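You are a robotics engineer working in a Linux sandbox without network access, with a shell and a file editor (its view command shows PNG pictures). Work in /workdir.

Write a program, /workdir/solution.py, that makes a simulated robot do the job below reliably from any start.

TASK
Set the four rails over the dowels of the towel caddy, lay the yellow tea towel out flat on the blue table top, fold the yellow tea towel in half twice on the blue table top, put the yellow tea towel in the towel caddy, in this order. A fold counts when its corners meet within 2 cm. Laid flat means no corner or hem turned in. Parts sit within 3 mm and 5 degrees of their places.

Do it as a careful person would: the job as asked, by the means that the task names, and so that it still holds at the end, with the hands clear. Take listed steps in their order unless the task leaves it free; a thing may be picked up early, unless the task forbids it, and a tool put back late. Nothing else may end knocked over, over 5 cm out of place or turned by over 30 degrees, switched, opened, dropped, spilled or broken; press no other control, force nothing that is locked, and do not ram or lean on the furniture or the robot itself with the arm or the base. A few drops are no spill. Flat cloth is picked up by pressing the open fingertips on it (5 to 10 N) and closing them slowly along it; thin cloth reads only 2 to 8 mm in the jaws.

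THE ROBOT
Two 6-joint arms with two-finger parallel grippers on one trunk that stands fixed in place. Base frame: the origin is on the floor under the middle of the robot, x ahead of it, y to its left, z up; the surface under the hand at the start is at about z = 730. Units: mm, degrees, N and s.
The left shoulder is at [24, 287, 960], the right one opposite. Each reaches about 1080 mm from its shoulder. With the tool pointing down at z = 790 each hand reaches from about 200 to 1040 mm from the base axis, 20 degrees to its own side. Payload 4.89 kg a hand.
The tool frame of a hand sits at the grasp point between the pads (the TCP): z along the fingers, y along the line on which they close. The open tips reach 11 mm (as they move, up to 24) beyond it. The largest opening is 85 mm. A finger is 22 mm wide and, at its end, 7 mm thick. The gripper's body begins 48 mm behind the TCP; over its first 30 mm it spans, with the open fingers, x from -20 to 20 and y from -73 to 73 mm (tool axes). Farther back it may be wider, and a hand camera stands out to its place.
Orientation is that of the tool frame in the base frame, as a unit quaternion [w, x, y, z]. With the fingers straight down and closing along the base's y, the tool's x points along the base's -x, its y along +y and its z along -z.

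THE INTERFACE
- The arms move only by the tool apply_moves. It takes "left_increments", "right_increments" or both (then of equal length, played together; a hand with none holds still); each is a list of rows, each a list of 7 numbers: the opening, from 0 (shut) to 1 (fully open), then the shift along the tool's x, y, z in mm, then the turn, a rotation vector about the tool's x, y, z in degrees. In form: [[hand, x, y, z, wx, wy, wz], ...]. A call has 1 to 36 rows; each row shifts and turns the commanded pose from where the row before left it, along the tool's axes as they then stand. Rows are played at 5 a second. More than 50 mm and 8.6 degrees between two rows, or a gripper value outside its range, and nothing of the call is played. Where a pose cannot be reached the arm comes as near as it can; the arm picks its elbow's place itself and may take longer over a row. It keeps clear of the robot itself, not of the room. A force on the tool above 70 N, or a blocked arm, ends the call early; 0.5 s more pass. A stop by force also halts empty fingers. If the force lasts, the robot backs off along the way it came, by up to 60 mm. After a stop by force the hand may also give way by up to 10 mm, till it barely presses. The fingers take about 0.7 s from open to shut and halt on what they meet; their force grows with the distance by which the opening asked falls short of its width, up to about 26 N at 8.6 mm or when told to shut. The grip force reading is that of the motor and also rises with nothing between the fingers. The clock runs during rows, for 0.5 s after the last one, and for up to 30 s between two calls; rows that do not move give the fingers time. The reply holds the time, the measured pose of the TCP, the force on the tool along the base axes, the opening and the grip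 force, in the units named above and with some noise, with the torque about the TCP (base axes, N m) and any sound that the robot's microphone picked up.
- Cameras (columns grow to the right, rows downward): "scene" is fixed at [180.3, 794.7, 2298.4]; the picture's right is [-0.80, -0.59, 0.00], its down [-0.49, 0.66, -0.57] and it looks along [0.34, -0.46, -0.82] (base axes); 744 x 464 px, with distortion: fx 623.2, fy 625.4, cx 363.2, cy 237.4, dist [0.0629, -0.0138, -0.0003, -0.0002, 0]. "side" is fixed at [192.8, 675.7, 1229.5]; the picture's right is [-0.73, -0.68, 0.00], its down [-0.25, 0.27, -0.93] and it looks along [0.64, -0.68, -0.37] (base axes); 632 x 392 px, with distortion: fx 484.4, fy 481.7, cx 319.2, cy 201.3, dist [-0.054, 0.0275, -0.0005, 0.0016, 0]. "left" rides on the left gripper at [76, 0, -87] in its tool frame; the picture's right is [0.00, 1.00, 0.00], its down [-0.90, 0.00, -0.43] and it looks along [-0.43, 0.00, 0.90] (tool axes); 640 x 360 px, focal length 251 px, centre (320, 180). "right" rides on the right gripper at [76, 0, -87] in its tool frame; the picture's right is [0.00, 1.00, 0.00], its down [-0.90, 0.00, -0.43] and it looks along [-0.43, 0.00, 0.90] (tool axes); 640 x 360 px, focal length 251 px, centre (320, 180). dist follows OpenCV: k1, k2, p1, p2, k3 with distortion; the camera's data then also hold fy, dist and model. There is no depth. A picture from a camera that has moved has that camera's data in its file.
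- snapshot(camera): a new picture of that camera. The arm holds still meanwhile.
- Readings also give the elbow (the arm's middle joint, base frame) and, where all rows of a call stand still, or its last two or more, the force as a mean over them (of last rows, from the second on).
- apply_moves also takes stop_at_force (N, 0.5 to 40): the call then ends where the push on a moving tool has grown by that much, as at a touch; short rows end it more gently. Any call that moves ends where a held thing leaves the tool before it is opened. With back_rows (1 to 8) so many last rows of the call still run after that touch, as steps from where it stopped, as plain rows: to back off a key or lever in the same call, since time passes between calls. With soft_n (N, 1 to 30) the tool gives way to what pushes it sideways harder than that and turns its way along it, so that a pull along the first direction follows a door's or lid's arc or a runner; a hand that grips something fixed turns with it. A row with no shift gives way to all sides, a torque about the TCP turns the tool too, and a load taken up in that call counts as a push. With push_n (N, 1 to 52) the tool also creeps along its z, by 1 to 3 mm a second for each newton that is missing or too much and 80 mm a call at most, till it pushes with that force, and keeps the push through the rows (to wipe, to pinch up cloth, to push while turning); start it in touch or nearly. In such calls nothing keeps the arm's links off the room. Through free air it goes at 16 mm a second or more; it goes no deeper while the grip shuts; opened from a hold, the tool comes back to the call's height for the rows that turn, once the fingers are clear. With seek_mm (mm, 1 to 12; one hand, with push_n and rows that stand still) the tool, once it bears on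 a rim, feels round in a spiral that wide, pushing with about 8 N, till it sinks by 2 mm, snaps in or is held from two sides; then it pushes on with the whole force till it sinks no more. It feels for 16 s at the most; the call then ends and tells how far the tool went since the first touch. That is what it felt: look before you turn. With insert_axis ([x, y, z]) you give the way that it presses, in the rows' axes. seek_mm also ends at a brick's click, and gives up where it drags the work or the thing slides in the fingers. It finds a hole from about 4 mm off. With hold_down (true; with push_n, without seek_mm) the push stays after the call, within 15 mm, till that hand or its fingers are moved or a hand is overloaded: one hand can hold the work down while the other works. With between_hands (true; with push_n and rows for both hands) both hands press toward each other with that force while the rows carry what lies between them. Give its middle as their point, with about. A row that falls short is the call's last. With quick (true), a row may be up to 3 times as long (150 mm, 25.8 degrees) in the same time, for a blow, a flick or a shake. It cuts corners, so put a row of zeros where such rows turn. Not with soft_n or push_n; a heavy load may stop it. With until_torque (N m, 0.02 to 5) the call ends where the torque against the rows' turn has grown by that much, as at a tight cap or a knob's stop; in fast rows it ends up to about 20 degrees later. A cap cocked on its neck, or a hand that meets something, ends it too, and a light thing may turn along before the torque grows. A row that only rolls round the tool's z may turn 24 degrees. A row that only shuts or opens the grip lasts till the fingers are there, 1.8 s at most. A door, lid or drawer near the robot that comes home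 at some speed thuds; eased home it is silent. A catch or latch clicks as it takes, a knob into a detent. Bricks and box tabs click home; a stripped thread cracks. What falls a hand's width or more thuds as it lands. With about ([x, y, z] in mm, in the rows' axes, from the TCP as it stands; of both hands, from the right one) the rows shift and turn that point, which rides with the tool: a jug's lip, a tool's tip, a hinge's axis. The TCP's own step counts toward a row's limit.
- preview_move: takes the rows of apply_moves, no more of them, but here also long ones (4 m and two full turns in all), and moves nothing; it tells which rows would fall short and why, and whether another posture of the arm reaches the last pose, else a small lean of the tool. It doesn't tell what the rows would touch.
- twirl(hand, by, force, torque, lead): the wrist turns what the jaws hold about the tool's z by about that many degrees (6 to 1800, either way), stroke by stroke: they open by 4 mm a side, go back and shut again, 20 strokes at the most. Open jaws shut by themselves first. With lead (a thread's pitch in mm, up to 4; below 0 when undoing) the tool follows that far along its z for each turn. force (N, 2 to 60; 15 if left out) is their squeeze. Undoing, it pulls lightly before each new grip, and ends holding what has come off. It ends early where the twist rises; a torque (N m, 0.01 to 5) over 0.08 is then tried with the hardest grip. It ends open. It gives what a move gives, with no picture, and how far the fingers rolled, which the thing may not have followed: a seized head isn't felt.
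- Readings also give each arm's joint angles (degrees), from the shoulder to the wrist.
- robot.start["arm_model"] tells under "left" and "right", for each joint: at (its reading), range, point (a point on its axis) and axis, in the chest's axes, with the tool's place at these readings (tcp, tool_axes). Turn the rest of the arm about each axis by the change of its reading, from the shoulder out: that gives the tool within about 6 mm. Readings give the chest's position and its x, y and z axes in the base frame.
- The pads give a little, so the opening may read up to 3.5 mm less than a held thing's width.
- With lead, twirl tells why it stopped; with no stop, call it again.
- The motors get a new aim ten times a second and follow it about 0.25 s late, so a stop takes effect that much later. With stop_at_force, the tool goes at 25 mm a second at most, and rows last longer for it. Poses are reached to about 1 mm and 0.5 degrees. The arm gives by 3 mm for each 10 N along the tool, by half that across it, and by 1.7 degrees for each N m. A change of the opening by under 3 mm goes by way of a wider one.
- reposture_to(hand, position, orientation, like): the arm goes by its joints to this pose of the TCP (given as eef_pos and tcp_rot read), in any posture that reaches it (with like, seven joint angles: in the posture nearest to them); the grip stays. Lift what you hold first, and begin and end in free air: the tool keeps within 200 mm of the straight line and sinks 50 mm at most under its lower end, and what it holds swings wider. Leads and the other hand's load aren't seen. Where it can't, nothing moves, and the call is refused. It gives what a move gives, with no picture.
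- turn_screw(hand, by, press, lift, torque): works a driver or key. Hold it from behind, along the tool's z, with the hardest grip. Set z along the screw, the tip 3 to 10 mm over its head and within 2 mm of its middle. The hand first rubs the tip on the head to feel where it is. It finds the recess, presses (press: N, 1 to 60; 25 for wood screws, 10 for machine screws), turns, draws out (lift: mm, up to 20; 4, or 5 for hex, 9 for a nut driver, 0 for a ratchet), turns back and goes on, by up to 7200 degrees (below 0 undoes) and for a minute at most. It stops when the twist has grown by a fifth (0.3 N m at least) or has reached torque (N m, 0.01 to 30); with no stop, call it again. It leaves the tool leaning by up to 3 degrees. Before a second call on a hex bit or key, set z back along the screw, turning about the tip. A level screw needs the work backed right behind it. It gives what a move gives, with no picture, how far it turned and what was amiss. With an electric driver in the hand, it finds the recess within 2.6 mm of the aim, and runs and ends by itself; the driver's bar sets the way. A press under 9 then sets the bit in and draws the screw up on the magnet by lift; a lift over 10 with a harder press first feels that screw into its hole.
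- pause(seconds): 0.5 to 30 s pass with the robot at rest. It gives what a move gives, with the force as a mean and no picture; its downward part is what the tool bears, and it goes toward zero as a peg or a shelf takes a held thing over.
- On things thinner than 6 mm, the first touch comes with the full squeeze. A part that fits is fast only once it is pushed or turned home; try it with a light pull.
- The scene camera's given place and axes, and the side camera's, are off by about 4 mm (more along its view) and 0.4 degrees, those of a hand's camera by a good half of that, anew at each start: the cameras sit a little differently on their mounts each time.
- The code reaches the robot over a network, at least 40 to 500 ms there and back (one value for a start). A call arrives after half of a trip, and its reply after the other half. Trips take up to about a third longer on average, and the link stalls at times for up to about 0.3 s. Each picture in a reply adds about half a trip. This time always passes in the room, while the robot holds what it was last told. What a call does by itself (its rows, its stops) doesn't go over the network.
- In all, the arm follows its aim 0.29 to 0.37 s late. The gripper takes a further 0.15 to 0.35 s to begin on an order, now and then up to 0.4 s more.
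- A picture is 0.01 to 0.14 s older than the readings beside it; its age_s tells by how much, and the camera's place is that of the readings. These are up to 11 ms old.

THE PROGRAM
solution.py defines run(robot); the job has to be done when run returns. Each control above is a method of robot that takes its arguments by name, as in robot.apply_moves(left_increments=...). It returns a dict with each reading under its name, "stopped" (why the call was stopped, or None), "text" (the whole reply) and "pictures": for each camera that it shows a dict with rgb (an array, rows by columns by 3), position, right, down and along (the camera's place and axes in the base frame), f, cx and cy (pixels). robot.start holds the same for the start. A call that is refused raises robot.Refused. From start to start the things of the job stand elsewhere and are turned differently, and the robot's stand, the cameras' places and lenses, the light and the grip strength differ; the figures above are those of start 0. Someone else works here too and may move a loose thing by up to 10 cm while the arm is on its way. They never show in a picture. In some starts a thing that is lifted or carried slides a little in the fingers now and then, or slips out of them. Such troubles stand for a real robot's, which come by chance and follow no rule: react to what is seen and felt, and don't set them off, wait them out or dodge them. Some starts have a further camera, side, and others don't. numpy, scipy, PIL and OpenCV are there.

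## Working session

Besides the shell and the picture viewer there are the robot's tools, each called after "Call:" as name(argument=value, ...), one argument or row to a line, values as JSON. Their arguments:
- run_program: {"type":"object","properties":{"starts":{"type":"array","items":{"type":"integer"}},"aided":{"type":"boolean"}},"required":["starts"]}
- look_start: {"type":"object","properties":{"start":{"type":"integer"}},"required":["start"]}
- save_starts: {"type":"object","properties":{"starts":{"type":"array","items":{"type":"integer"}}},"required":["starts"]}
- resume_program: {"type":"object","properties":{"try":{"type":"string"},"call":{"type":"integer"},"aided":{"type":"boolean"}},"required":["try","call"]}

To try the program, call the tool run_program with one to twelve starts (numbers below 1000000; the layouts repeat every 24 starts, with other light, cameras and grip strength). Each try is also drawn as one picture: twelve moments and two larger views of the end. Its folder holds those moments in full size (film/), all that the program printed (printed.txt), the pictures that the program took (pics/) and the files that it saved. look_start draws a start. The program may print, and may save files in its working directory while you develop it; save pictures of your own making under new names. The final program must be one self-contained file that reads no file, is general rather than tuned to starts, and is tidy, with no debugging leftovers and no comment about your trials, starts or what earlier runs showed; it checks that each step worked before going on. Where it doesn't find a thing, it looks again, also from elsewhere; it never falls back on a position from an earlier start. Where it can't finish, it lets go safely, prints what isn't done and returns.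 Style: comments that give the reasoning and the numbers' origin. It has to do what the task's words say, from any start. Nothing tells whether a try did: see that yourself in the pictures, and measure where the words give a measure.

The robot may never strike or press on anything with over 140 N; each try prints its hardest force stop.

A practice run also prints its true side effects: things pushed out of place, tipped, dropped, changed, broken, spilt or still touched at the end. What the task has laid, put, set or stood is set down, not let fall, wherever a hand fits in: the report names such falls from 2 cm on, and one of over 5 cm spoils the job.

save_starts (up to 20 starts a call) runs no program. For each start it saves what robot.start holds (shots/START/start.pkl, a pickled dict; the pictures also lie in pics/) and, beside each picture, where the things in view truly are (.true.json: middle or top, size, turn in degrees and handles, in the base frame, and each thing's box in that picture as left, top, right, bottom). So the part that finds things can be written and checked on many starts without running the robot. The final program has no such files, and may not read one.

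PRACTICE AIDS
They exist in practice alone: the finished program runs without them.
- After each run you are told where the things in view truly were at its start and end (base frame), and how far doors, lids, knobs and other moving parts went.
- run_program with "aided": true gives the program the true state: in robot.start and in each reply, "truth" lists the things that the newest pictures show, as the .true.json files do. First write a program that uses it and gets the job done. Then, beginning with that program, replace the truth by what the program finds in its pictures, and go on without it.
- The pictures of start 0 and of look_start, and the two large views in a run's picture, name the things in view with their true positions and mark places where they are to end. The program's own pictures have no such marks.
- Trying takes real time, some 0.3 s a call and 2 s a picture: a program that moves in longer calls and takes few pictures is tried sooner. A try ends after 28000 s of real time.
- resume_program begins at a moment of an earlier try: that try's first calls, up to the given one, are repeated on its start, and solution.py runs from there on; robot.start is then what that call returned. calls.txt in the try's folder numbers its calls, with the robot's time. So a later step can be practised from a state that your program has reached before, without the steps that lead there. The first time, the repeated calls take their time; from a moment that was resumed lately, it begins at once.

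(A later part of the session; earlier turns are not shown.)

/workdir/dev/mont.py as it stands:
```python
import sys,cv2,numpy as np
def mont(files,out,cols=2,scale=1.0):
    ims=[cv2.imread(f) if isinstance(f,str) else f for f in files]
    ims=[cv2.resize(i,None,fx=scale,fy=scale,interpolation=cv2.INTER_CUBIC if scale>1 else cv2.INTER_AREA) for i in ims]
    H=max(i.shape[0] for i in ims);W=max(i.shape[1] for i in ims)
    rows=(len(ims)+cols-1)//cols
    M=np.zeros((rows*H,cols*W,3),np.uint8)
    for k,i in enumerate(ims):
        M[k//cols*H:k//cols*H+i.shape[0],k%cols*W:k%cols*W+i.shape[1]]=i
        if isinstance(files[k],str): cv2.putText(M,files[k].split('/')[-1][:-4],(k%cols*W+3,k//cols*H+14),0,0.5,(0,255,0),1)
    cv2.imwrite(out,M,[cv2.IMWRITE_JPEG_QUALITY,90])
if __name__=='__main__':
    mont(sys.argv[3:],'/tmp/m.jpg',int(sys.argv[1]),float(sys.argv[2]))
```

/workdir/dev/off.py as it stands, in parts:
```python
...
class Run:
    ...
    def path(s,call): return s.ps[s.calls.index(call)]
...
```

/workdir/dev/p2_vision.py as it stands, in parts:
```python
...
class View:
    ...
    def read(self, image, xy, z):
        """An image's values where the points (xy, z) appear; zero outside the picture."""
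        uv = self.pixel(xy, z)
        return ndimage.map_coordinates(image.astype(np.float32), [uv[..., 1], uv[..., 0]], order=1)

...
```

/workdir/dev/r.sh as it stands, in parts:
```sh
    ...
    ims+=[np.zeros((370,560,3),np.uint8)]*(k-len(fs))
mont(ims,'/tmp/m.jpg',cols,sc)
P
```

Call:
run_program(
  starts=[103,104,110,111,112,113,114,115,116,117,118,119],
  aided=true,
)

```text
start 103: the program ran to its end; ended at 911 s after 462 calls; force stops 0; side effects: none; picture: runs/064_start103/film.png
truly, at the start (base frame, mm): caddy rail middle [750.0, -297.0, 750.0], turned 0.0 degrees; caddy rail middle [737.0, -444.0, 750.0], turned -11.0 degrees; caddy rail middle [799.0, -368.0, 750.0], turned -1.0 degrees; caddy rail middle [776.0, -545.0, 750.0], turned 159.0 degrees; yellow tea towel middle [736.0, 252.0, 754.0], its own corners [[816.0, 306.0, 731.0], [786.0, 169.0, 734.0], [709.0, 203.0, 818.0], [745.0, 370.0, 737.0]], 21% lying open; blue table top top [860.0, 10.0, 730.0], turned -90.0 degrees; towel caddy top [785.0, -125.0, 742.0], turned -90.0 degrees; towel caddy middle [785.0, -125.0, 743.0], turned -90.0 degrees; caddy leaflet middle [1044.0, -202.0, 870.0], turned -89.0 degrees
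truly, at the end (base frame, mm): caddy rail middle [932.0, -128.0, 762.0], turned 89.0 degrees; caddy rail middle [784.0, -10.0, 762.0], turned -1.0 degrees; caddy rail middle [632.0, -122.0, 762.0], turned 89.0 degrees; caddy rail middle [778.0, -241.0, 762.0], turned 179.0 degrees; yellow tea towel middle [776.0, -131.0, 746.0], its own corners [[893.0, -216.0, 743.0], [890.0, -211.0, 755.0], [893.0, -213.0, 751.0], [894.0, -216.0, 745.0]], 26% lying open; blue table top top [860.0, 10.0, 730.0], turned -90.0 degrees; towel caddy top [781.0, -125.0, 742.0], turned -91.0 degrees
rails: stopped in row 14 (right hand): the held thing left the tool; the commanded pose is now th 88
The rails are set, and the towel lies folded in the caddy.

start 104: the program ran to its end; ended at 734 s after 364 calls; force stops 0; side effects: none; picture: runs/064_start104/film.png
truly, at the start (base frame, mm): caddy rail middle [827.0, -186.0, 750.0], turned 1.0 degrees; caddy rail middle [795.0, -247.0, 750.0], turned -4.0 degrees; caddy rail middle [730.0, -318.0, 750.0], turned 1.0 degrees; caddy rail middle [789.0, -458.0, 750.0], turned -15.0 degrees; yellow tea towel middle [732.0, 377.0, 753.0], its own corners [[800.0, 449.0, 731.0], [814.0, 323.0, 732.0], [761.0, 324.0, 798.0], [709.0, 472.0, 732.0]], 21% lying open; blue table top top [860.0, 110.0, 730.0], turned -90.0 degrees; towel caddy top [785.0, -25.0, 742.0], turned -90.0 degrees; towel caddy middle [785.0, -25.0, 743.0], turned -90.0 degrees
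truly, at the end (base frame, mm): caddy rail middle [933.0, -27.0, 762.0], turned 89.0 degrees; caddy rail middle [633.0, -22.0, 762.0], turned 89.0 degrees; caddy rail middle [784.0, 91.0, 762.0], turned -1.0 degrees; caddy rail middle [782.0, -140.0, 762.0], turned -1.0 degrees; yellow tea towel middle [788.0, -30.0, 746.0], its own corners [[909.0, -106.0, 743.0], [910.0, -110.0, 748.0], [913.0, -110.0, 746.0], [909.0, -108.0, 745.0]], 26% lying open; blue table top top [860.0, 110.0, 730.0], turned -90.0 degrees; towel caddy top [783.0, -25.0, 742.0], turned -91.0 degrees; tea towel middle [350.0, -768.0, 915.0], its own corners [[191.0, -643.0, 913.0], [193.0, -648.0, 915.0], [199.0, -647.0, 916.0], [204.0, -648.0, 918.0]], 26% lying open
The rails are set, and the towel lies folded in the caddy.

start 110: the program ran to its end; ended at 892 s after 443 calls; force stops 0; side effects: none; picture: runs/064_start110/film.png
truly, at the start (base frame, mm): caddy rail middle [783.0, -230.0, 750.0], turned -3.0 degrees; caddy rail middle [821.0, -294.0, 750.0], turned 0.0 degrees; caddy rail middle [733.0, -340.0, 750.0], turned 2.0 degrees; caddy rail middle [899.0, -432.0, 750.0], turned 0.0 degrees; yellow tea towel middle [842.0, 313.0, 755.0], its own corners [[890.0, 410.0, 731.0], [937.0, 268.0, 734.0], [863.0, 299.0, 782.0], [744.0, 413.0, 731.0]], 22% lying open; blue table top top [860.0, 60.0, 730.0], turned -90.0 degrees; towel caddy top [785.0, -75.0, 742.0], turned -90.0 degrees; towel caddy middle [785.0, -75.0, 743.0], turned -90.0 degrees
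truly, at the end (base frame, mm): caddy rail middle [936.0, -75.0, 762.0], turned 90.0 degrees; caddy rail middle [636.0, -75.0, 762.0], turned 90.0 degrees; caddy rail middle [786.0, 42.0, 762.0], turned 0.0 degrees; caddy rail middle [785.0, -191.0, 762.0], turned 0.0 degrees; yellow tea towel middle [791.0, -84.0, 746.0], its own corners [[913.0, -164.0, 743.0], [908.0, -171.0, 752.0], [910.0, -169.0, 745.0], [911.0, -162.0, 745.0]], 26% lying open; blue table top top [860.0, 60.0, 730.0], turned -90.0 degrees; towel caddy top [785.0, -75.0, 742.0], turned -90.0 degrees
rails: stopped in row 11 (right hand): the held thing left the tool; the commanded pose is now th 69
spreading: the hands do not hold the two ends of a long hem 205
spreading: stopped in row 15 (left hand): the held thing left the tool; the commanded pose is now the 232
The rails are set, and the towel lies folded in the caddy.

start 111: the program ran to its end; ended at 726 s after 350 calls; force stops 0; side effects: none; picture: runs/064_start111/film.png
truly, at the start (base frame, mm): caddy rail middle [765.0, -386.0, 750.0], turned -178.0 degrees; caddy rail middle [839.0, -451.0, 750.0], turned -1.0 degrees; caddy rail middle [811.0, -638.0, 750.0], turned -145.0 degrees; caddy rail middle [820.0, -512.0, 750.0], turned -11.0 degrees; yellow tea towel middle [818.0, 129.0, 754.0], its own corners [[893.0, 180.0, 731.0], [889.0, 58.0, 733.0], [843.0, 79.0, 790.0], [816.0, 227.0, 731.0]], 21% lying open; blue table top top [860.0, -90.0, 730.0], turned -90.0 degrees; towel caddy top [785.0, -225.0, 742.0], turned -90.0 degrees; towel caddy middle [785.0, -225.0, 743.0], turned -90.0 degrees
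truly, at the end (base frame, mm): caddy rail middle [932.0, -230.0, 762.0], turned -89.0 degrees; caddy rail middle [632.0, -233.0, 762.0], turned 91.0 degrees; caddy rail middle [783.0, -348.0, 762.0], turned -179.0 degrees; caddy rail middle [781.0, -116.0, 762.0], turned 1.0 degrees; yellow tea towel middle [777.0, -241.0, 746.0], its own corners [[897.0, -314.0, 755.0], [901.0, -317.0, 743.0], [900.0, -315.0, 745.0], [900.0, -315.0, 746.0]], 26% lying open; blue table top top [860.0, -90.0, 730.0], turned -90.0 degrees; towel caddy top [782.0, -231.0, 742.0], turned -89.0 degrees; towel caddy middle [782.0, -231.0, 743.0], turned -89.0 degrees
The rails are set, and the towel lies folded in the caddy.

start 112: the program ran to its end; ended at 1259 s after 627 calls; force stops 0; side effects: none; picture: runs/064_start112/film.png
truly, at the start (base frame, mm): caddy rail middle [760.0, -446.0, 750.0], turned 1.0 degrees; caddy rail middle [807.0, -274.0, 750.0], turned 0.0 degrees; caddy rail middle [767.0, -338.0, 750.0], turned 10.0 degrees; caddy rail middle [736.0, -530.0, 750.0], turned 14.0 degrees; yellow tea towel middle [783.0, 260.0, 752.0], its own corners [[864.0, 309.0, 731.0], [846.0, 176.0, 733.0], [769.0, 246.0, 803.0], [807.0, 366.0, 734.0]], 23% lying open; blue table top top [860.0, 10.0, 730.0], turned -90.0 degrees; towel caddy top [785.0, -125.0, 742.0], turned -90.0 degrees; towel caddy middle [785.0, -125.0, 743.0], turned -90.0 degrees
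truly, at the end (base frame, mm): caddy rail middle [782.0, -11.0, 762.0], turned 1.0 degrees; caddy rail middle [933.0, -127.0, 762.0], turned 90.0 degrees; caddy rail middle [632.0, -128.0, 762.0], turned 90.0 degrees; caddy rail middle [784.0, -243.0, 762.0], turned 0.0 degrees; yellow tea towel middle [780.0, -125.0, 746.0], its own corners [[899.0, -211.0, 743.0], [899.0, -207.0, 751.0], [898.0, -207.0, 746.0], [899.0, -210.0, 745.0]], 26% lying open; blue table top top [860.0, 10.0, 730.0], turned -90.0 degrees; towel caddy top [783.0, -127.0, 742.0], turned -90.0 degrees
rails: stopped in row 8 (right hand): the held thing left the tool; the commanded pose is now the 89
rails: the fallen rail was not caught 112
rails: stopped in row 4 (right hand): the held thing left the tool; the commanded pose is now the 134
rails: the left hand missed the rail 186
rails: the rail is not seen in its place 275
spreading: the hands do not hold the two ends of a long hem 442
The rails are set, and the towel lies folded in the caddy.

start 113: the program ran to its end; ended at 750 s after 331 calls; force stops 0; side effects: none; picture: runs/064_start113/film.png
truly, at the start (base frame, mm): caddy rail middle [738.0, -478.0, 750.0], turned 12.0 degrees; caddy rail middle [777.0, -329.0, 750.0], turned 9.0 degrees; caddy rail middle [818.0, -383.0, 750.0], turned 0.0 degrees; caddy rail middle [857.0, -416.0, 750.0], turned -179.0 degrees; yellow tea towel middle [829.0, 279.0, 752.0], its own corners [[897.0, 335.0, 731.0], [902.0, 214.0, 732.0], [834.0, 225.0, 807.0], [799.0, 403.0, 731.0]], 22% lying open; blue table top top [860.0, 10.0, 730.0], turned -90.0 degrees; towel caddy top [785.0, -125.0, 742.0], turned -90.0 degrees; tea towel middle [350.0, -868.0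, 915.0], its own corners [[191.0, -743.0, 913.0], [193.0, -748.0, 915.0], [199.0, -747.0, 916.0], [204.0, -748.0, 918.0]], 26% lying open; top left unit drawer middle [270.0, -956.0, 776.0], slid to 0.0 (shut 0.0, open 600.0)
truly, at the end (base frame, mm): caddy rail middle [785.0, -241.0, 762.0], turned 0.0 degrees; caddy rail middle [935.0, -125.0, 762.0], turned 90.0 degrees; caddy rail middle [634.0, -125.0, 762.0], turned 90.0 degrees; caddy rail middle [785.0, -9.0, 762.0], turned 180.0 degrees; yellow tea towel middle [784.0, -127.0, 746.0], its own corners [[904.0, -213.0, 749.0], [894.0, -209.0, 748.0], [898.0, -206.0, 749.0], [904.0, -215.0, 743.0]], 27% lying open; blue table top top [860.0, 10.0, 730.0], turned -90.0 degrees; towel caddy top [785.0, -125.0, 742.0], turned -90.0 degrees
truly, parts that move: top left unit drawer slides from 0 (shut) to 600 (open) mm: 0 at the start, 0 to 0 on the way, 0 at the end
The rails are set, and the towel lies folded in the caddy.

start 114: the program ran to its end; ended at 664 s after 331 calls; force stops 0; side effects: none; picture: runs/064_start114/film.png
truly, at the start (base frame, mm): caddy rail middle [763.0, -190.0, 750.0], turned 6.0 degrees; caddy rail middle [807.0, -246.0, 750.0], turned -6.0 degrees; caddy rail middle [823.0, -428.0, 750.0], turned -171.0 degrees; caddy rail middle [738.0, -327.0, 750.0], turned 18.0 degrees; yellow tea towel middle [785.0, 436.0, 754.0], its own corners [[846.0, 504.0, 731.0], [864.0, 382.0, 733.0], [797.0, 376.0, 812.0], [739.0, 549.0, 731.0]], 22% lying open; blue table top top [860.0, 110.0, 730.0], turned -90.0 degrees; towel caddy top [785.0, -25.0, 742.0], turned -90.0 degrees; towel caddy middle [785.0, -25.0, 743.0], turned -90.0 degrees
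truly, at the end (base frame, mm): caddy rail middle [931.0, -27.0, 762.0], turned 90.0 degrees; caddy rail middle [631.0, -24.0, 762.0], turned 90.0 degrees; caddy rail middle [781.0, -142.0, 762.0], turned 180.0 degrees; caddy rail middle [782.0, 90.0, 762.0], turned -1.0 degrees; yellow tea towel middle [777.0, -30.0, 746.0], its own corners [[897.0, -110.0, 744.0], [895.0, -109.0, 751.0], [900.0, -108.0, 754.0], [897.0, -112.0, 743.0]], 26% lying open; blue table top top [860.0, 110.0, 730.0], turned -90.0 degrees; towel caddy top [781.0, -26.0, 742.0], turned -90.0 degrees; tea towel middle [350.0, -768.0, 915.0], its own corners [[191.0, -643.0, 913.0], [193.0, -648.0, 915.0], [199.0, -647.0, 916.0], [204.0, -648.0, 918.0]], 26% lying open
The rails are set, and the towel lies folded in the caddy.

start 115: the program ran to its end; ended at 748 s after 331 calls; force stops 0; side effects: none; picture: runs/064_start115/film.png
truly, at the start (base frame, mm): caddy rail middle [785.0, -220.0, 750.0], turned 4.0 degrees; caddy rail middle [753.0, -463.0, 750.0], turned -17.0 degrees; caddy rail middle [834.0, -307.0, 750.0], turned 8.0 degrees; caddy rail middle [868.0, -385.0, 750.0], turned -178.0 degrees; yellow tea towel middle [844.0, 374.0, 753.0], its own corners [[910.0, 443.0, 731.0], [926.0, 321.0, 733.0], [854.0, 331.0, 805.0], [834.0, 475.0, 737.0]], 22% lying open; blue table top top [860.0, 110.0, 730.0], turned -90.0 degrees; towel caddy top [785.0, -25.0, 742.0], turned -90.0 degrees; tea towel middle [350.0, -768.0, 915.0], its own corners [[191.0, -643.0, 913.0], [193.0, -648.0, 915.0], [199.0, -647.0, 916.0], [204.0, -648.0, 918.0]], 26% lying open; towel caddy middle [785.0, -25.0, 743.0], turned -90.0 degrees
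truly, at the end (base frame, mm): caddy rail middle [933.0, -26.0, 762.0], turned 90.0 degrees; caddy rail middle [783.0, -142.0, 762.0], turned 1.0 degrees; caddy rail middle [633.0, -26.0, 762.0], turned 90.0 degrees; caddy rail middle [782.0, 90.0, 762.0], turned -180.0 degrees; yellow tea towel middle [777.0, -31.0, 746.0], its own corners [[901.0, -110.0, 745.0], [892.0, -109.0, 753.0], [893.0, -110.0, 756.0], [902.0, -110.0, 743.0]], 26% lying open; blue table top top [860.0, 110.0, 730.0], turned -90.0 degrees; towel caddy top [782.0, -26.0, 742.0], turned -90.0 degrees; tea towel middle [350.0, -768.0, 915.0], its own corners [[191.0, -643.0, 913.0], [193.0, -648.0, 915.0], [199.0, -647.0, 916.0], [204.0, -648.0, 918.0]], 26% lying open
The rails are set, and the towel lies folded in the caddy.

start 116: the program ran to its end; ended at 693 s after 304 calls; force stops 0; side effects: none; picture: runs/064_start116/film.png
truly, at the start (base frame, mm): caddy rail middle [811.0, -634.0, 750.0], turned 10.0 degrees; caddy rail middle [720.0, -422.0, 750.0], turned -6.0 degrees; caddy rail middle [771.0, -491.0, 750.0], turned -2.0 degrees; caddy rail middle [816.0, -557.0, 750.0], turned -3.0 degrees; yellow tea towel middle [832.0, 120.0, 754.0], its own corners [[872.0, 211.0, 731.0], [935.0, 94.0, 733.0], [855.0, 82.0, 808.0], [754.0, 207.0, 731.0]], 22% lying open; blue table top top [860.0, -90.0, 730.0], turned -90.0 degrees; towel caddy top [785.0, -225.0, 742.0], turned -90.0 degrees; towel caddy middle [785.0, -225.0, 743.0], turned -90.0 degrees
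truly, at the end (base frame, mm): caddy rail middle [784.0, -338.0, 762.0], turned 0.0 degrees; caddy rail middle [936.0, -224.0, 762.0], turned 89.0 degrees; caddy rail middle [635.0, -222.0, 762.0], turned 90.0 degrees; caddy rail middle [786.0, -107.0, 762.0], turned 0.0 degrees; yellow tea towel middle [787.0, -225.0, 746.0], its own corners [[902.0, -309.0, 746.0], [903.0, -309.0, 745.0], [903.0, -309.0, 743.0], [902.0, -309.0, 748.0]], 26% lying open; blue table top top [860.0, -90.0, 730.0], turned -90.0 degrees; towel caddy top [786.0, -223.0, 742.0], turned -90.0 degrees; towel caddy middle [786.0, -223.0, 743.0], turned -90.0 degrees
The rails are set, and the towel lies folded in the caddy.

start 117: the program ran to its end; ended at 708 s after 342 calls; force stops 0; side effects: none; picture: runs/064_start117/film.png
truly, at the start (base frame, mm): caddy rail middle [749.0, -291.0, 750.0], turned -2.0 degrees; caddy rail middle [805.0, -337.0, 750.0], turned 3.0 degrees; caddy rail middle [723.0, -548.0, 750.0], turned 158.0 degrees; caddy rail middle [911.0, -449.0, 750.0], turned 178.0 degrees; yellow tea towel middle [827.0, 257.0, 750.0], its own corners [[908.0, 308.0, 731.0], [878.0, 177.0, 732.0], [846.0, 201.0, 786.0], [829.0, 373.0, 731.0]], 22% lying open; blue table top top [860.0, 10.0, 730.0], turned -90.0 degrees; towel caddy top [785.0, -125.0, 742.0], turned -90.0 degrees; towel caddy middle [785.0, -125.0, 743.0], turned -90.0 degrees
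truly, at the end (base frame, mm): caddy rail middle [934.0, -125.0, 762.0], turned 90.0 degrees; caddy rail middle [634.0, -126.0, 762.0], turned 90.0 degrees; caddy rail middle [783.0, -241.0, 762.0], turned -180.0 degrees; caddy rail middle [784.0, -9.0, 762.0], turned -180.0 degrees; yellow tea towel middle [795.0, -121.0, 746.0], its own corners [[914.0, -212.0, 745.0], [904.0, -212.0, 746.0], [904.0, -211.0, 748.0], [908.0, -212.0, 743.0]], 26% lying open; blue table top top [860.0, 10.0, 730.0], turned -90.0 degrees; towel caddy top [784.0, -125.0, 742.0], turned -90.0 degrees
The rails are set, and the towel lies folded in the caddy.

start 118: the program ran to its end; ended at 878 s after 426 calls; force stops 0; side effects: none; picture: runs/064_start118/film.png
truly, at the start (base frame, mm): caddy rail middle [790.0, -187.0, 750.0], turned -5.0 degrees; caddy rail middle [792.0, -239.0, 750.0], turned -2.0 degrees; caddy rail middle [789.0, -278.0, 750.0], turned 0.0 degrees; caddy rail middle [668.0, -415.0, 750.0], turned -113.0 degrees; yellow tea towel middle [732.0, 344.0, 755.0], its own corners [[785.0, 425.0, 731.0], [823.0, 303.0, 732.0], [748.0, 295.0, 815.0], [696.0, 440.0, 735.0]], 21% lying open; blue table top top [860.0, 110.0, 730.0], turned -90.0 degrees; towel caddy top [785.0, -25.0, 742.0], turned -90.0 degrees; towel caddy middle [785.0, -25.0, 743.0], turned -90.0 degrees; caddy leaflet middle [1048.0, -59.0, 870.0], turned -91.0 degrees
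truly, at the end (base frame, mm): caddy rail middle [933.0, -23.0, 762.0], turned 90.0 degrees; caddy rail middle [632.0, -22.0, 762.0], turned 90.0 degrees; caddy rail middle [783.0, 93.0, 762.0], turned 0.0 degrees; caddy rail middle [668.0, -416.0, 750.0], turned -114.0 degrees; yellow tea towel middle [732.0, 344.0, 755.0], its own corners [[785.0, 425.0, 731.0], [823.0, 303.0, 732.0], [748.0, 295.0, 815.0], [696.0, 440.0, 735.0]], 21% lying open; blue table top top [860.0, 110.0, 730.0], turned -90.0 degrees; towel caddy top [782.0, -23.0, 742.0], turned -90.0 degrees; tea towel middle [350.0, -768.0, 915.0], its own corners [[191.0, -643.0, 913.0], [193.0, -648.0, 915.0], [199.0, -647.0, 916.0], [204.0, -648.0, 918.0]], 26% lying open
rails: stopped in row 11 (right hand): the held thing left the tool; the commanded pose is now th 44
rails: the fallen rail was not caught 67
rails: the fallen rail was not caught 89
rails: stopped in row 1 (right hand): the held thing left the tool; the commanded pose is now the 112
rails: the fallen rail was not caught 135
rails: the fallen rail was not caught 157
rails: stopped in row 8 (right hand): the held thing left the tool; the commanded pose is now the 280
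rails: the rail is not seen in its place 370
Not done: setting the four rails, laying the towel out flat, folding it twice, putting it in the caddy (only 3 of the four rails are set).

start 119: the program ran to its end; ended at 681 s after 326 calls; force stops 0; side effects: none; picture: runs/064_start119/film.png
truly, at the start (base frame, mm): caddy rail middle [703.0, -289.0, 750.0], turned 5.0 degrees; caddy rail middle [834.0, -378.0, 750.0], turned -4.0 degrees; caddy rail middle [814.0, -427.0, 750.0], turned 0.0 degrees; caddy rail middle [712.0, -541.0, 750.0], turned 27.0 degrees; yellow tea towel middle [846.0, 285.0, 754.0], its own corners [[932.0, 323.0, 731.0], [909.0, 204.0, 731.0], [843.0, 224.0, 805.0], [856.0, 380.0, 733.0]], 21% lying open; blue table top top [860.0, 10.0, 730.0], turned -90.0 degrees; towel caddy top [785.0, -125.0, 742.0], turned -90.0 degrees; towel caddy middle [785.0, -125.0, 743.0], turned -90.0 degrees
truly, at the end (base frame, mm): caddy rail middle [936.0, -124.0, 762.0], turned 90.0 degrees; caddy rail middle [636.0, -126.0, 762.0], turned 91.0 degrees; caddy rail middle [785.0, -9.0, 762.0], turned 1.0 degrees; caddy rail middle [787.0, -241.0, 762.0], turned 0.0 degrees; yellow tea towel middle [785.0, -115.0, 747.0], its own corners [[902.0, -217.0, 743.0], [776.0, -23.0, 765.0], [901.0, -211.0, 753.0], [901.0, -216.0, 746.0]], 26% lying open; blue table top top [860.0, 10.0, 730.0], turned -90.0 degrees; towel caddy top [786.0, -125.0, 742.0], turned -90.0 degrees
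The rails are set, and the towel lies folded in the caddy.
```

```bash
cd /workdir; sed -n '/STEP second_fold/,$p' runs/064_start119/notes.log | cut -c1-190; echo; grep -vE "\] (fit|byrails|slide|CAL)" runs/064_start118/notes.log | cut -c1-170
```

```text
[256] STEP second_fold
[262] ends {'left': 269, 'right': 92}
[262] TRUE edge [[562,270,711],[1052,257,731],[1049,278,734],[561,267,718]] 0.5 748.0 [8, 491, 21, 488]
[266] overhang 2 6 [2.1, 2.7] [array([0.4, 0.7, 2.9]), array([0.7, 0.3, 2.5])]
[268] far [[853.0, 277.0], [868.0, 92.0]]
[268] TRUE arc2 [[615,264,994],[855,256,731],[852,277,734],[616,263,994]] 0.26 994.0 [1, 356, 21, 351]
[270] far [853. 277.]
[270] TRUE arc2 [[768,271,838],[855,256,731],[852,277,734],[769,270,837]] 0.26 843.0 [2, 139, 21, 132]
[277] SEEN box [741. 183.] 4.5 [257. 189.] area 0.26 slack 12.3 bl 9.0 xmin 608 hem [172, 173, 242, 251] 5
[277] TRUE  [[848,283,740],[856,259,731],[852,280,733],[851,281,735]] 0.26 756.0 [6, 27, 21, 2]
[285] byrails [ 786.33758114 -124.18686447    1.17061549]
[289] top 584 3 649
[293] SEEN box [734. 150.] 180.0 [252. 189.] area 0.25 slack 12.3 bl 10.6 xmin 608 hem [173, 171, 244, 240] 4
[293] TRUE  [[617,60,740],[610,85,731],[612,64,734],[614,62,735]] 0.26 756.0 [6, 27, 21, 3]
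[293] STEP stow
[299] ends {'left': 246, 'right': 57}
[299] TRUE edge [[564,59,735],[562,84,717],[559,63,727],[561,61,731]] 0.26 756.0 [5, 31, 23, 5]
[303] overhang 4 6 [3.5, 3.9] [array([0.4, 0.3, 6.4]), array([1.3, 1.2, 4.7])]
[307] TRUE down [[868,-211,775],[768,-19,763],[866,-205,779],[867,-209,777]] 0.24 788.0 [3, 217, 211, 5]
[314] SEEN box [ 785. -117.] 178.0 [223. 193.] area 0.22 slack 22.9 bl 7.2 xmin 674 hem [174, 177, 219, 213] 4
[314] TRUE  [[902,-217,743],[776,-23,765],[901,-211,753],[901,-216,746]] 0.26 770.0 [3, 232, 226, 9]
[314] STOWED -4.2
[316] byrails [ 786.23084409 -124.00679729    1.17873132]
[316]   seat 0 None [ 0.2 -0.7] -0.5
[318] byrails [ 786.40761351 -124.55717671    1.10194491]
[318]   seat 1 None [-0.7 -0.2] 0.3
[320] byrails [ 786.54145282 -124.40863745    1.05644929]
[320]   seat 2 None [-0.4 -0.2] 0.1
[322] byrails [ 786.52136365 -124.36724766    1.04806824]
[322]   seat 3 None [-0.1 -0.4] -0.1
[322] DONE 673.3

[36] standing 4 views 2
[58] standing 3 views 5
[60] bars [ 796.         -188.            0.            0.81999999] [ 792.         -196.            6.            0.91000003] [ 796.         -196.            0.          
[62] fallen [ 792. -196.    6.] [ 796. -194.    6.] 0.91
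[66] lying [ 796.6 -193.9  792.7] 0.0
[80] standing 3 views 5
[82] bars [ 796.         -188.            3.            0.82999998] [ 796.         -196.            6.            0.91000003] [ 812.         -196.            6.          
[84] fallen [ 796. -196.    6.] [ 796. -194.    6.] 0.91
[88] lying [ 762.5 -197.3  793.8] 0.1
[102] standing 3 views 5
[104] bars [ 796.         -188.            0.            0.81999999] [ 796.         -196.            6.            0.91000003] [ 796.         -200.            9.         
[106] fallen [ 796. -196.    6.] [ 796. -194.    6.] 0.91
[110] lying [ 834.2 -188.4  760. ] 39.9
[126] standing 3 views 5
[128] bars [ 800.         -188.            3.            0.82999998] [ 796.         -196.            6.            0.81999999] [ 800.   -196.      6.      0.81] [ 800.   
[130] fallen [ 808. -188.    6.] [ 800. -192.    6.] 0.9
[134] lying [ 797.2 -191.8  787.9] 0.0
[148] standing 3 views 5
[150] bars [ 800.         -188.            3.            0.82999998] [ 796.         -196.            6.            0.82999998] [ 800.   -196.      6.      0.81] [ 800.   
[152] fallen [ 800. -188.    3.] [ 800. -192.    6.] 0.9
[156] lying [ 764.4 -195.1  793.7] 0.0
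[170] standing 3 views 5
[172] bars [ 800.         -188.            3.            0.82999998] [ 796.         -196.            6.            0.81999999] [ 800.   -196.      6.      0.81] [ 800.   
[174] fallen [ 804. -188.    6.] [ 800. -192.    6.] 0.9
[178] lying [ 837.1 -187.8  760.2] 39.8
[193] standing 3 views 5
[195] bars [748.   -28.     0.     0.88] [748.         -28.           0.           0.75999999] [772.         -28.           3.           0.56999999] [748.   -28.     0.  
[197] fallen [748. -28.   0.] [754. -26.   0.] 0.81
[201] lying [795.5 -27.  766.2] 40.1
[207] handover 16.1 [-0.6  3.   0.3] [-2.82963734 -2.10870219  2.6862915 ] [ 0.07036266 -1.37417841  0.67918472]
[220] standing 4 views 2
[233] side 0 tilt 30 off [0.  1.3] contact [-0.  -0.1 13.1]
[234]   seek [-0.8  0.3 -2.5]
[243]   seat 0 None [ 1.  -0.3] 0.4
[247] standing 3 views 2
[261] side 2 tilt 0 off [0.  1.4] contact [ 0.2  0.7 14.4]
[262]   seek [1.7 0.4 0. ]
[269]   seat 2 (25, 330) [ 0.5 -0.7] 0.5
[273] standing 2 views 2
[294] standing 1 views 5
[296] bars [ 788.         -284.           -6.            0.81999999] [ 784.         -288.           -6.            0.88999999] [ 792.         -292.           -6.         
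[298] fallen [ 792. -292.   -6.] [ 790. -290.   -6.] 0.92
[302] lying [ 789.7 -290.6  754.2] 40.2
[317] standing 1 views 5
[319] bars [736.         -24.           0.           0.80000001] [780.         -24.           0.           0.77999997] [784.   -24.    -3.     0.62] [780.         -28.   
[321] fallen [796. -24.   0.] [810. -24.   0.] 0.75
[325] lying [855.4 -24.  765.3] 40.3
[331] handover 15.9 [ 0.1 -0.7 -0.1] [-3.56550445 -3.12187959 -0.0137085 ] [-0.36550445 -1.38735581 -0.22081528]
[344] standing 3 views 2
[359] side 1 tilt 0 off [ 6.3 -0. ] contact [-0.   0.7  5.4]
[360]   seek [  0.3   0.6 -10.3]
[382] standing 1 views 5
[384] bars [768.         100.           0.           0.66000003] [776.   116.    12.     0.37] [ 732.         -580.          -81.            0.15000001] [ 856.         -6
[386] fallen [784. 104.   0.] [806.  84.   0.] 0.58
[390] lying [772.1  81.6 766.3] 15.5
[399] standing 2 views 2
[414] side 1 tilt 0 off [ 1. -0.] contact [ 0.2  1.  14.3]
[415]   seek [ 0.3  0.9 -1.5]
[420]   seat 1 None [0.8 0.4] 0.4
[420] GAVE UP only 3 of the four rails are set
```

```bash
cd /workdir; python3 - <<'EOF'
exec(open('/workdir/dev/off.py').read())
r=Run('/workdir/runs/064_start119')
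i=next(k for k,l in enumerate(r.notes) if 'STEP second_fold' in l); c0=int(r.notes[i][1:r.notes[i].index(']')])
ims=[]
for c in r.calls:
    if c>c0+14:
        im=cv2.imread(r.path(c)); 
        if im.shape[0]!=360: im=cv2.resize(im,(640,360))
        cv2.putText(im,str(c),(5,30),0,1,(0,0,255),2); ims.append(im)
mont(ims[:12],'/tmp/m.jpg',3,0.8)
EOF
```

```text
(no output)
```

View /tmp/m.jpg

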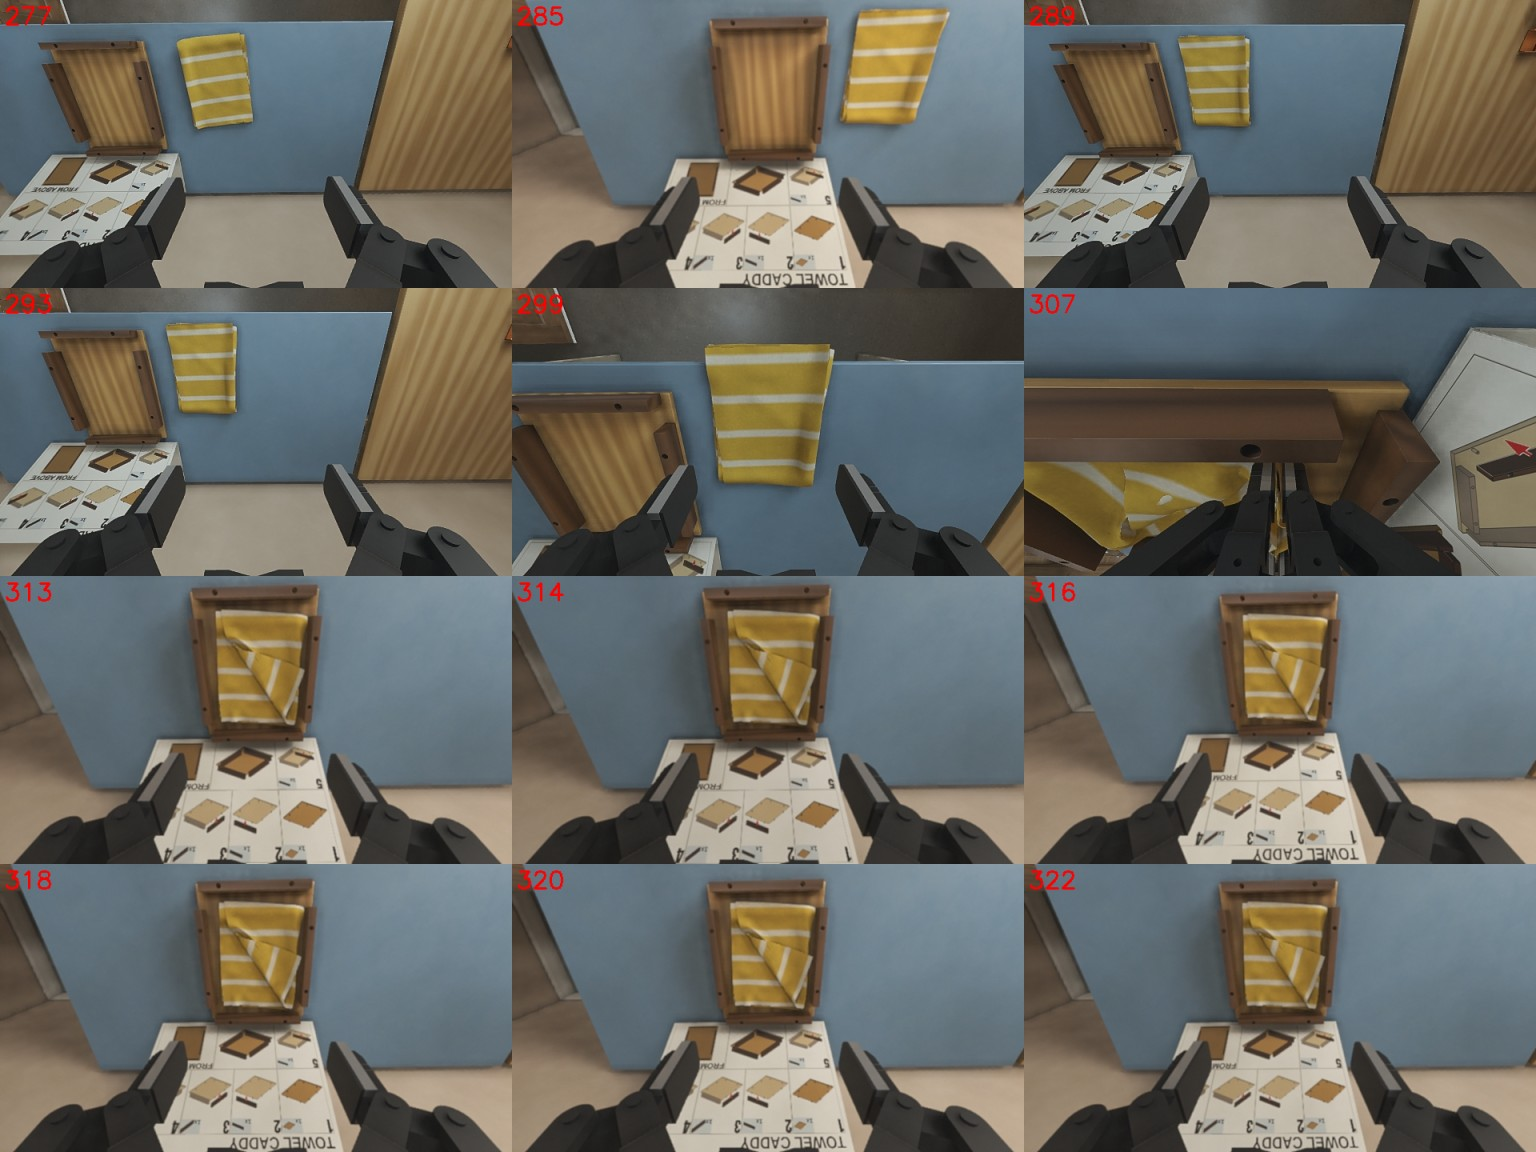

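```bash
cd /workdir; sed -n '/FLAT/,/STEP second_fold/p' runs/064_start119/notes.log | cut -c1-190; grep -B3 FLAT runs/064_start119/notes.log | cut -c1-190;  python3 /tmp/ff.py 058 062 064 | cut -c1-170; python3 - <<'EOF'
exec(open('/workdir/dev/off.py').read())
ims=[]
r=Run('/workdir/runs/064_start119')
for c in [c for c in r.calls if 225<c<258][-3:]:
    im=cv2.imread(r.path(c))[:240,140:500]; im=cv2.resize(im,None,fx=1.5,fy=1.5); cv2.putText(im,str(c),(5,30),0,1,(0,0,255),2); ims.append(im)
r=Run('/workdir/runs/064_start118')
for c in (62,106,174):
    im=cv2.imread(r.path(c))[:240,140:500]; im=cv2.resize(im,None,fx=1.5,fy=1.5); cv2.putText(im,str(c),(5,30),0,1,(0,0,255),2); ims.append(im)
mont(ims,'/tmp/m.jpg',3,1)
EOF
awk '$NF>=62 && $NF<=67 || ($(NF)>=106 && $NF<=112)' runs/064_start118/moves.log | cut -c1-170; grep "left the tool" runs/064_start118/moves.log | cut -c1-150
```

```text
[228] FLAT 458.1
[228] STEP first_fold
[233] pinch left [786. 525.] -91 2.5
[238] pinch right [782.  64.] -91 2.7
[240] stretch 486.27073688682185 473.0 [ 0.4 -1.3 -0.3] [ 0.   1.5 -0.3] [2.5, 2.7]
[247] SEEN box [707. 294.] 89.8 [504. 186.] area 0.5 slack 12.0 bl 6.3 xmin 614 hem [501, 494, 171, 177] 11
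[247] TRUE  [[620,47,731],[647,544,731],[624,543,733],[622,53,733]] 0.5 761.0 [7, 498, 23, 490]
[256] SEEN box [846. 189.] 1.9 [506. 184.] area 0.5 slack 14.5 bl 5.4 xmin 595 hem [175, 179, 488, 504] 2
[256] TRUE  [[595,268,731],[1085,263,731],[1082,285,736],[601,265,733]] 0.5 748.0 [7, 490, 23, 481]
[256] STEP second_fold
[219] TRUE  [[878,43,731],[878,538,731],[570,542,675],[593,62,685]] 0.87 736.0 [289, 495, 313, 481]
[228] SEEN box [781. 293.] 89.4 [499. 359.] area 0.99 slack 13.5 bl 6.6 xmin 602 hem [491, 486, 353, 353] 6
[228] TRUE  [[958,43,731],[963,536,731],[609,544,734],[605,57,732]] 1.0 736.0 [353, 493, 354, 487]
[228] FLAT 458.1
058_start63 L: pinch err -0.5 inset 17.0 far-near [ 0.  1. -3.] | R: err 2.5 inset 18.5 far-near [-3. -8. -2.] top 739 ang -0.6
058_start66 L: pinch err -2.5 inset 14.0 far-near [ 0. 12. -6.] | R: err -2.0 inset 16.0 far-near [ 1.  1. -2.] top 739 ang 0.2
058_start79 L: pinch err 0.0 inset 16.5 far-near [ 0.  3. -2.] | R: err -0.5 inset 13.5 far-near [ 4.  0. -1.] top 740 ang -0.4
058_start80 L: pinch err -0.5 inset 15.5 far-near [ 2. 11. -2.] | R: err -0.5 inset 15.0 far-near [ 6.  2. -1.] top 743 ang 1.7
058_start82 L: pinch err 1.0 inset 16.5 far-near [ 2. 12. -3.] | R: err 0.5 inset 13.0 far-near [-5.  2. -3.] top 751 ang 0.9
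058_start83 L: pinch err -1.0 inset 17.5 far-near [ 2.  2. -1.] | R: err 1.5 inset 15.0 far-near [ 2. -2. -5.] top 739 ang -0.4
058_start85 L: pinch err 1.5 inset 18.5 far-near [ 1. -3. -3.] | R: err 0.5 inset 15.0 far-near [  3. -14.  -4.] top 744 ang -0.8
058_start86 L: pinch err -0.5 inset 15.5 far-near [-1.  5. -2.] | R: err -0.5 inset 16.0 far-near [ 0. -3. -2.] top 738 ang 0.1
058_start91 L: pinch err -2.0 inset 16.5 far-near [3. 7. 1.] | R: err 0.0 inset 13.5 far-near [ 5.  3. -1.] top 744 ang 0.7
058_start92 L: pinch err 1.0 inset 15.5 far-near [ 0.  2. -3.] | R: err 0.0 inset 14.0 far-near [-2. -4. -2.] top 743 ang -0.5
058_start94 L: pinch err -1.5 inset 19.0 far-near [ 1.  2. -2.] | R: err -0.5 inset 15.0 far-near [ 2. -3. -2.] top 738 ang 0.4
062_start100 L: pinch err 1.0 inset 15.0 far-near [ 3. 14. -5.] | R: err 1.0 inset 13.0 far-near [ 1.  2. -2.] top 741 ang 0.4
062_start101 L: pinch err 1.5 inset 16.0 far-near [ 1.  9. -5.] | R: err -0.5 inset 13.0 far-near [ 0.  2. -2.] top 751 ang 2.2
062_start102 L: pinch err -1.5 inset 16.5 far-near [-2.  8. -2.] | R: err -1.0 inset 18.0 far-near [-1. -5. -4.] top 737 ang -0.5
062_start104 L: pinch err -1.5 inset 17.0 far-near [ 1.  9. -2.] | R: err 1.5 inset 13.5 far-near [ 3. -2. -2.] top 741 ang 0.2
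062_start105 L: pinch err -3.5 inset 15.0 far-near [ -6.  16. -12.] | R: err 1.0 inset 14.5 far-near [-1.  0. -3.] top 743 ang -0.6
062_start106 L: pinch err 1.0 inset 13.0 far-near [-3. 11. -4.] | R: err 1.5 inset 13.0 far-near [-1.  1. -1.] top 739 ang -0.4
062_start107 L: pinch err -1.5 inset 16.0 far-near [-1.  3. -2.] | R: err -0.5 inset 16.0 far-near [ 0. -2. -2.] top 745 ang 0.2
062_start108 L: pinch err 0.0 inset 13.5 far-near [ 8.  9. -5.] | R: err 3.0 inset 16.0 far-near [-5.  7. -4.] top 748 ang 0.2
062_start109 L: pinch err -0.5 inset 14.5 far-near [ 1. 12. -8.] | R: err 0.0 inset 14.5 far-near [ 0.  0. -2.] top 740 ang 1.1
062_start81 L: pinch err -0.5 inset 15.5 far-near [-2. 10. -3.] | R: err 1.5 inset 13.5 far-near [ 0. -2. -1.] top 739 ang 0.4
062_start82 L: pinch err 1.0 inset 16.0 far-near [ 3. -4. -5.] | R: err 0.5 inset 13.5 far-near [  5. -17.  -2.] top 749 ang 1.0
064_start103 L: pinch err -1.5 inset 16.5 far-near [ 0. -3. -1.] | R: err -1.5 inset 16.5 far-near [ 3. -6. -1.] top 738 ang 1.1
064_start104 L: pinch err 2.0 inset 17.5 far-near [ 3. -3. -2.] | R: err 1.0 inset 16.0 far-near [ 3. -5. -1.] top 742 ang 0.6
064_start110 L: pinch err 0.5 inset 17.0 far-near [-1.  1. -2.] | R: err 0.5 inset 14.0 far-near [  1. -11.  -2.] top 741 ang -0.9
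064_start111 L: pinch err -1.5 inset 13.0 far-near [ -4.   5. -14.] | R: err -1.5 inset 16.5 far-near [ 2. -2. -1.] top 745 ang 1.0
064_start112 L: pinch err 2.0 inset 17.5 far-near [ 0.  5. -2.] | R: err 1.5 inset 15.0 far-near [ 0. -3. -2.] top 739 ang 0.8
064_start113 L: pinch err 2.0 inset 16.0 far-near [ 2. 12. -5.] | R: err 0.0 inset 12.5 far-near [ 1.  1. -6.] top 741 ang 0.7
064_start114 L: pinch err -3.0 inset 17.5 far-near [ 1. 11.  0.] | R: err -3.0 inset 15.5 far-near [ 3.  0. -2.] top 741 ang 1.1
064_start115 L: pinch err -2.0 inset 15.0 far-near [-1. 10. -2.] | R: err 1.5 inset 11.5 far-near [ 3. -2. -1.] top 741 ang 0.5
064_start116 L: pinch err 0.5 inset 17.0 far-near [ 1.  1. -1.] | R: err 1.0 inset 14.5 far-near [ 2.  3. -2.] top 735 ang 0.5
064_start117 L: pinch err 1.5 inset 16.0 far-near [ 1. 10. -2.] | R: err -0.5 inset 16.0 far-near [ 1.  2. -2.] top 739 ang 0.4
064_start119 L: pinch err -0.5 inset 15.5 far-near [23.  1. -2.] | R: err 0.0 inset 13.5 far-near [-2. -6. -2.] top 761 ang 0.5
[ -0.5  16.    1.    7.   -2.    0.   14.5   1.   -2.   -2.  741.    0.4]
[1.5 1.4 4.5 5.4 3.  1.3 1.6 2.6 4.9 1.2 5.  0.7]
right 0.7 [ 796. -194.  815.] [794.8, -193.7, 814.3] [0.0, 0.2, 0.7] 60.4 0.1 124.5 63 
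right 0.1 [ 796.6 -194.   792.5] [796.5, -193.9, 792.7] [-0.2, -1.0, 0.7] 60.4 0.0 127.9 65 
right 0.1 [ 796.6 -194.   792.5] [796.6, -193.9, 792.7] [-0.3, -1.0, -0.4] 0.0 27.6 129.8 66 
right 0.1 [ 796.6 -194.   792.5] [796.6, -193.9, 792.7] [-0.4, -0.5, -0.4] 59.8 0.1 131.6 67 
right 0.3 [ 830.8 -190.3  815. ] [834.1, -186.7, 818.2] [0.3, -0.3, -0.1] 60.6 0.2 216.6 107 
right 0.3 [ 834.2 -188.6  759.7] [834.1, -188.3, 759.7] [0.2, -0.9, 0.4] 60.6 0.0 221.3 109 
right 0.3 [ 834.2 -188.6  759.7] [834.2, -188.4, 760.0] [-0.5, -0.8, -0.5] 39.9 33.6 223.8 110 
right 0.3 [ 834.2 -188.6  835. ] [833.2, -188.0, 834.8] [-0.1, -0.2, 1.0] 0.0 27.8 225.5 111 
right 52.3 [888.8 -25.5 833.7] [785.7, -113.6, 833.6] [0.4, -0.1, 0.5] 0.0 27.4 83.5 44 stopped in row 11 (right hand): the held thing left the tool; 
right 6.0 [783.8 -25.3 835. ] [833.2, -187.7, 834.7] [-0.2, -0.7, -0.6] 0.0 26.8 226.4 112 stopped in row 1 (right hand): the held thing left the tool
right 0.5 [781.7  47.1 827.1] [787.1, -222.0, 828.7] [-0.6, -0.7, -0.3] 0.0 27.5 585.3 280 stopped in row 8 (right hand): the held thing left the tool
```

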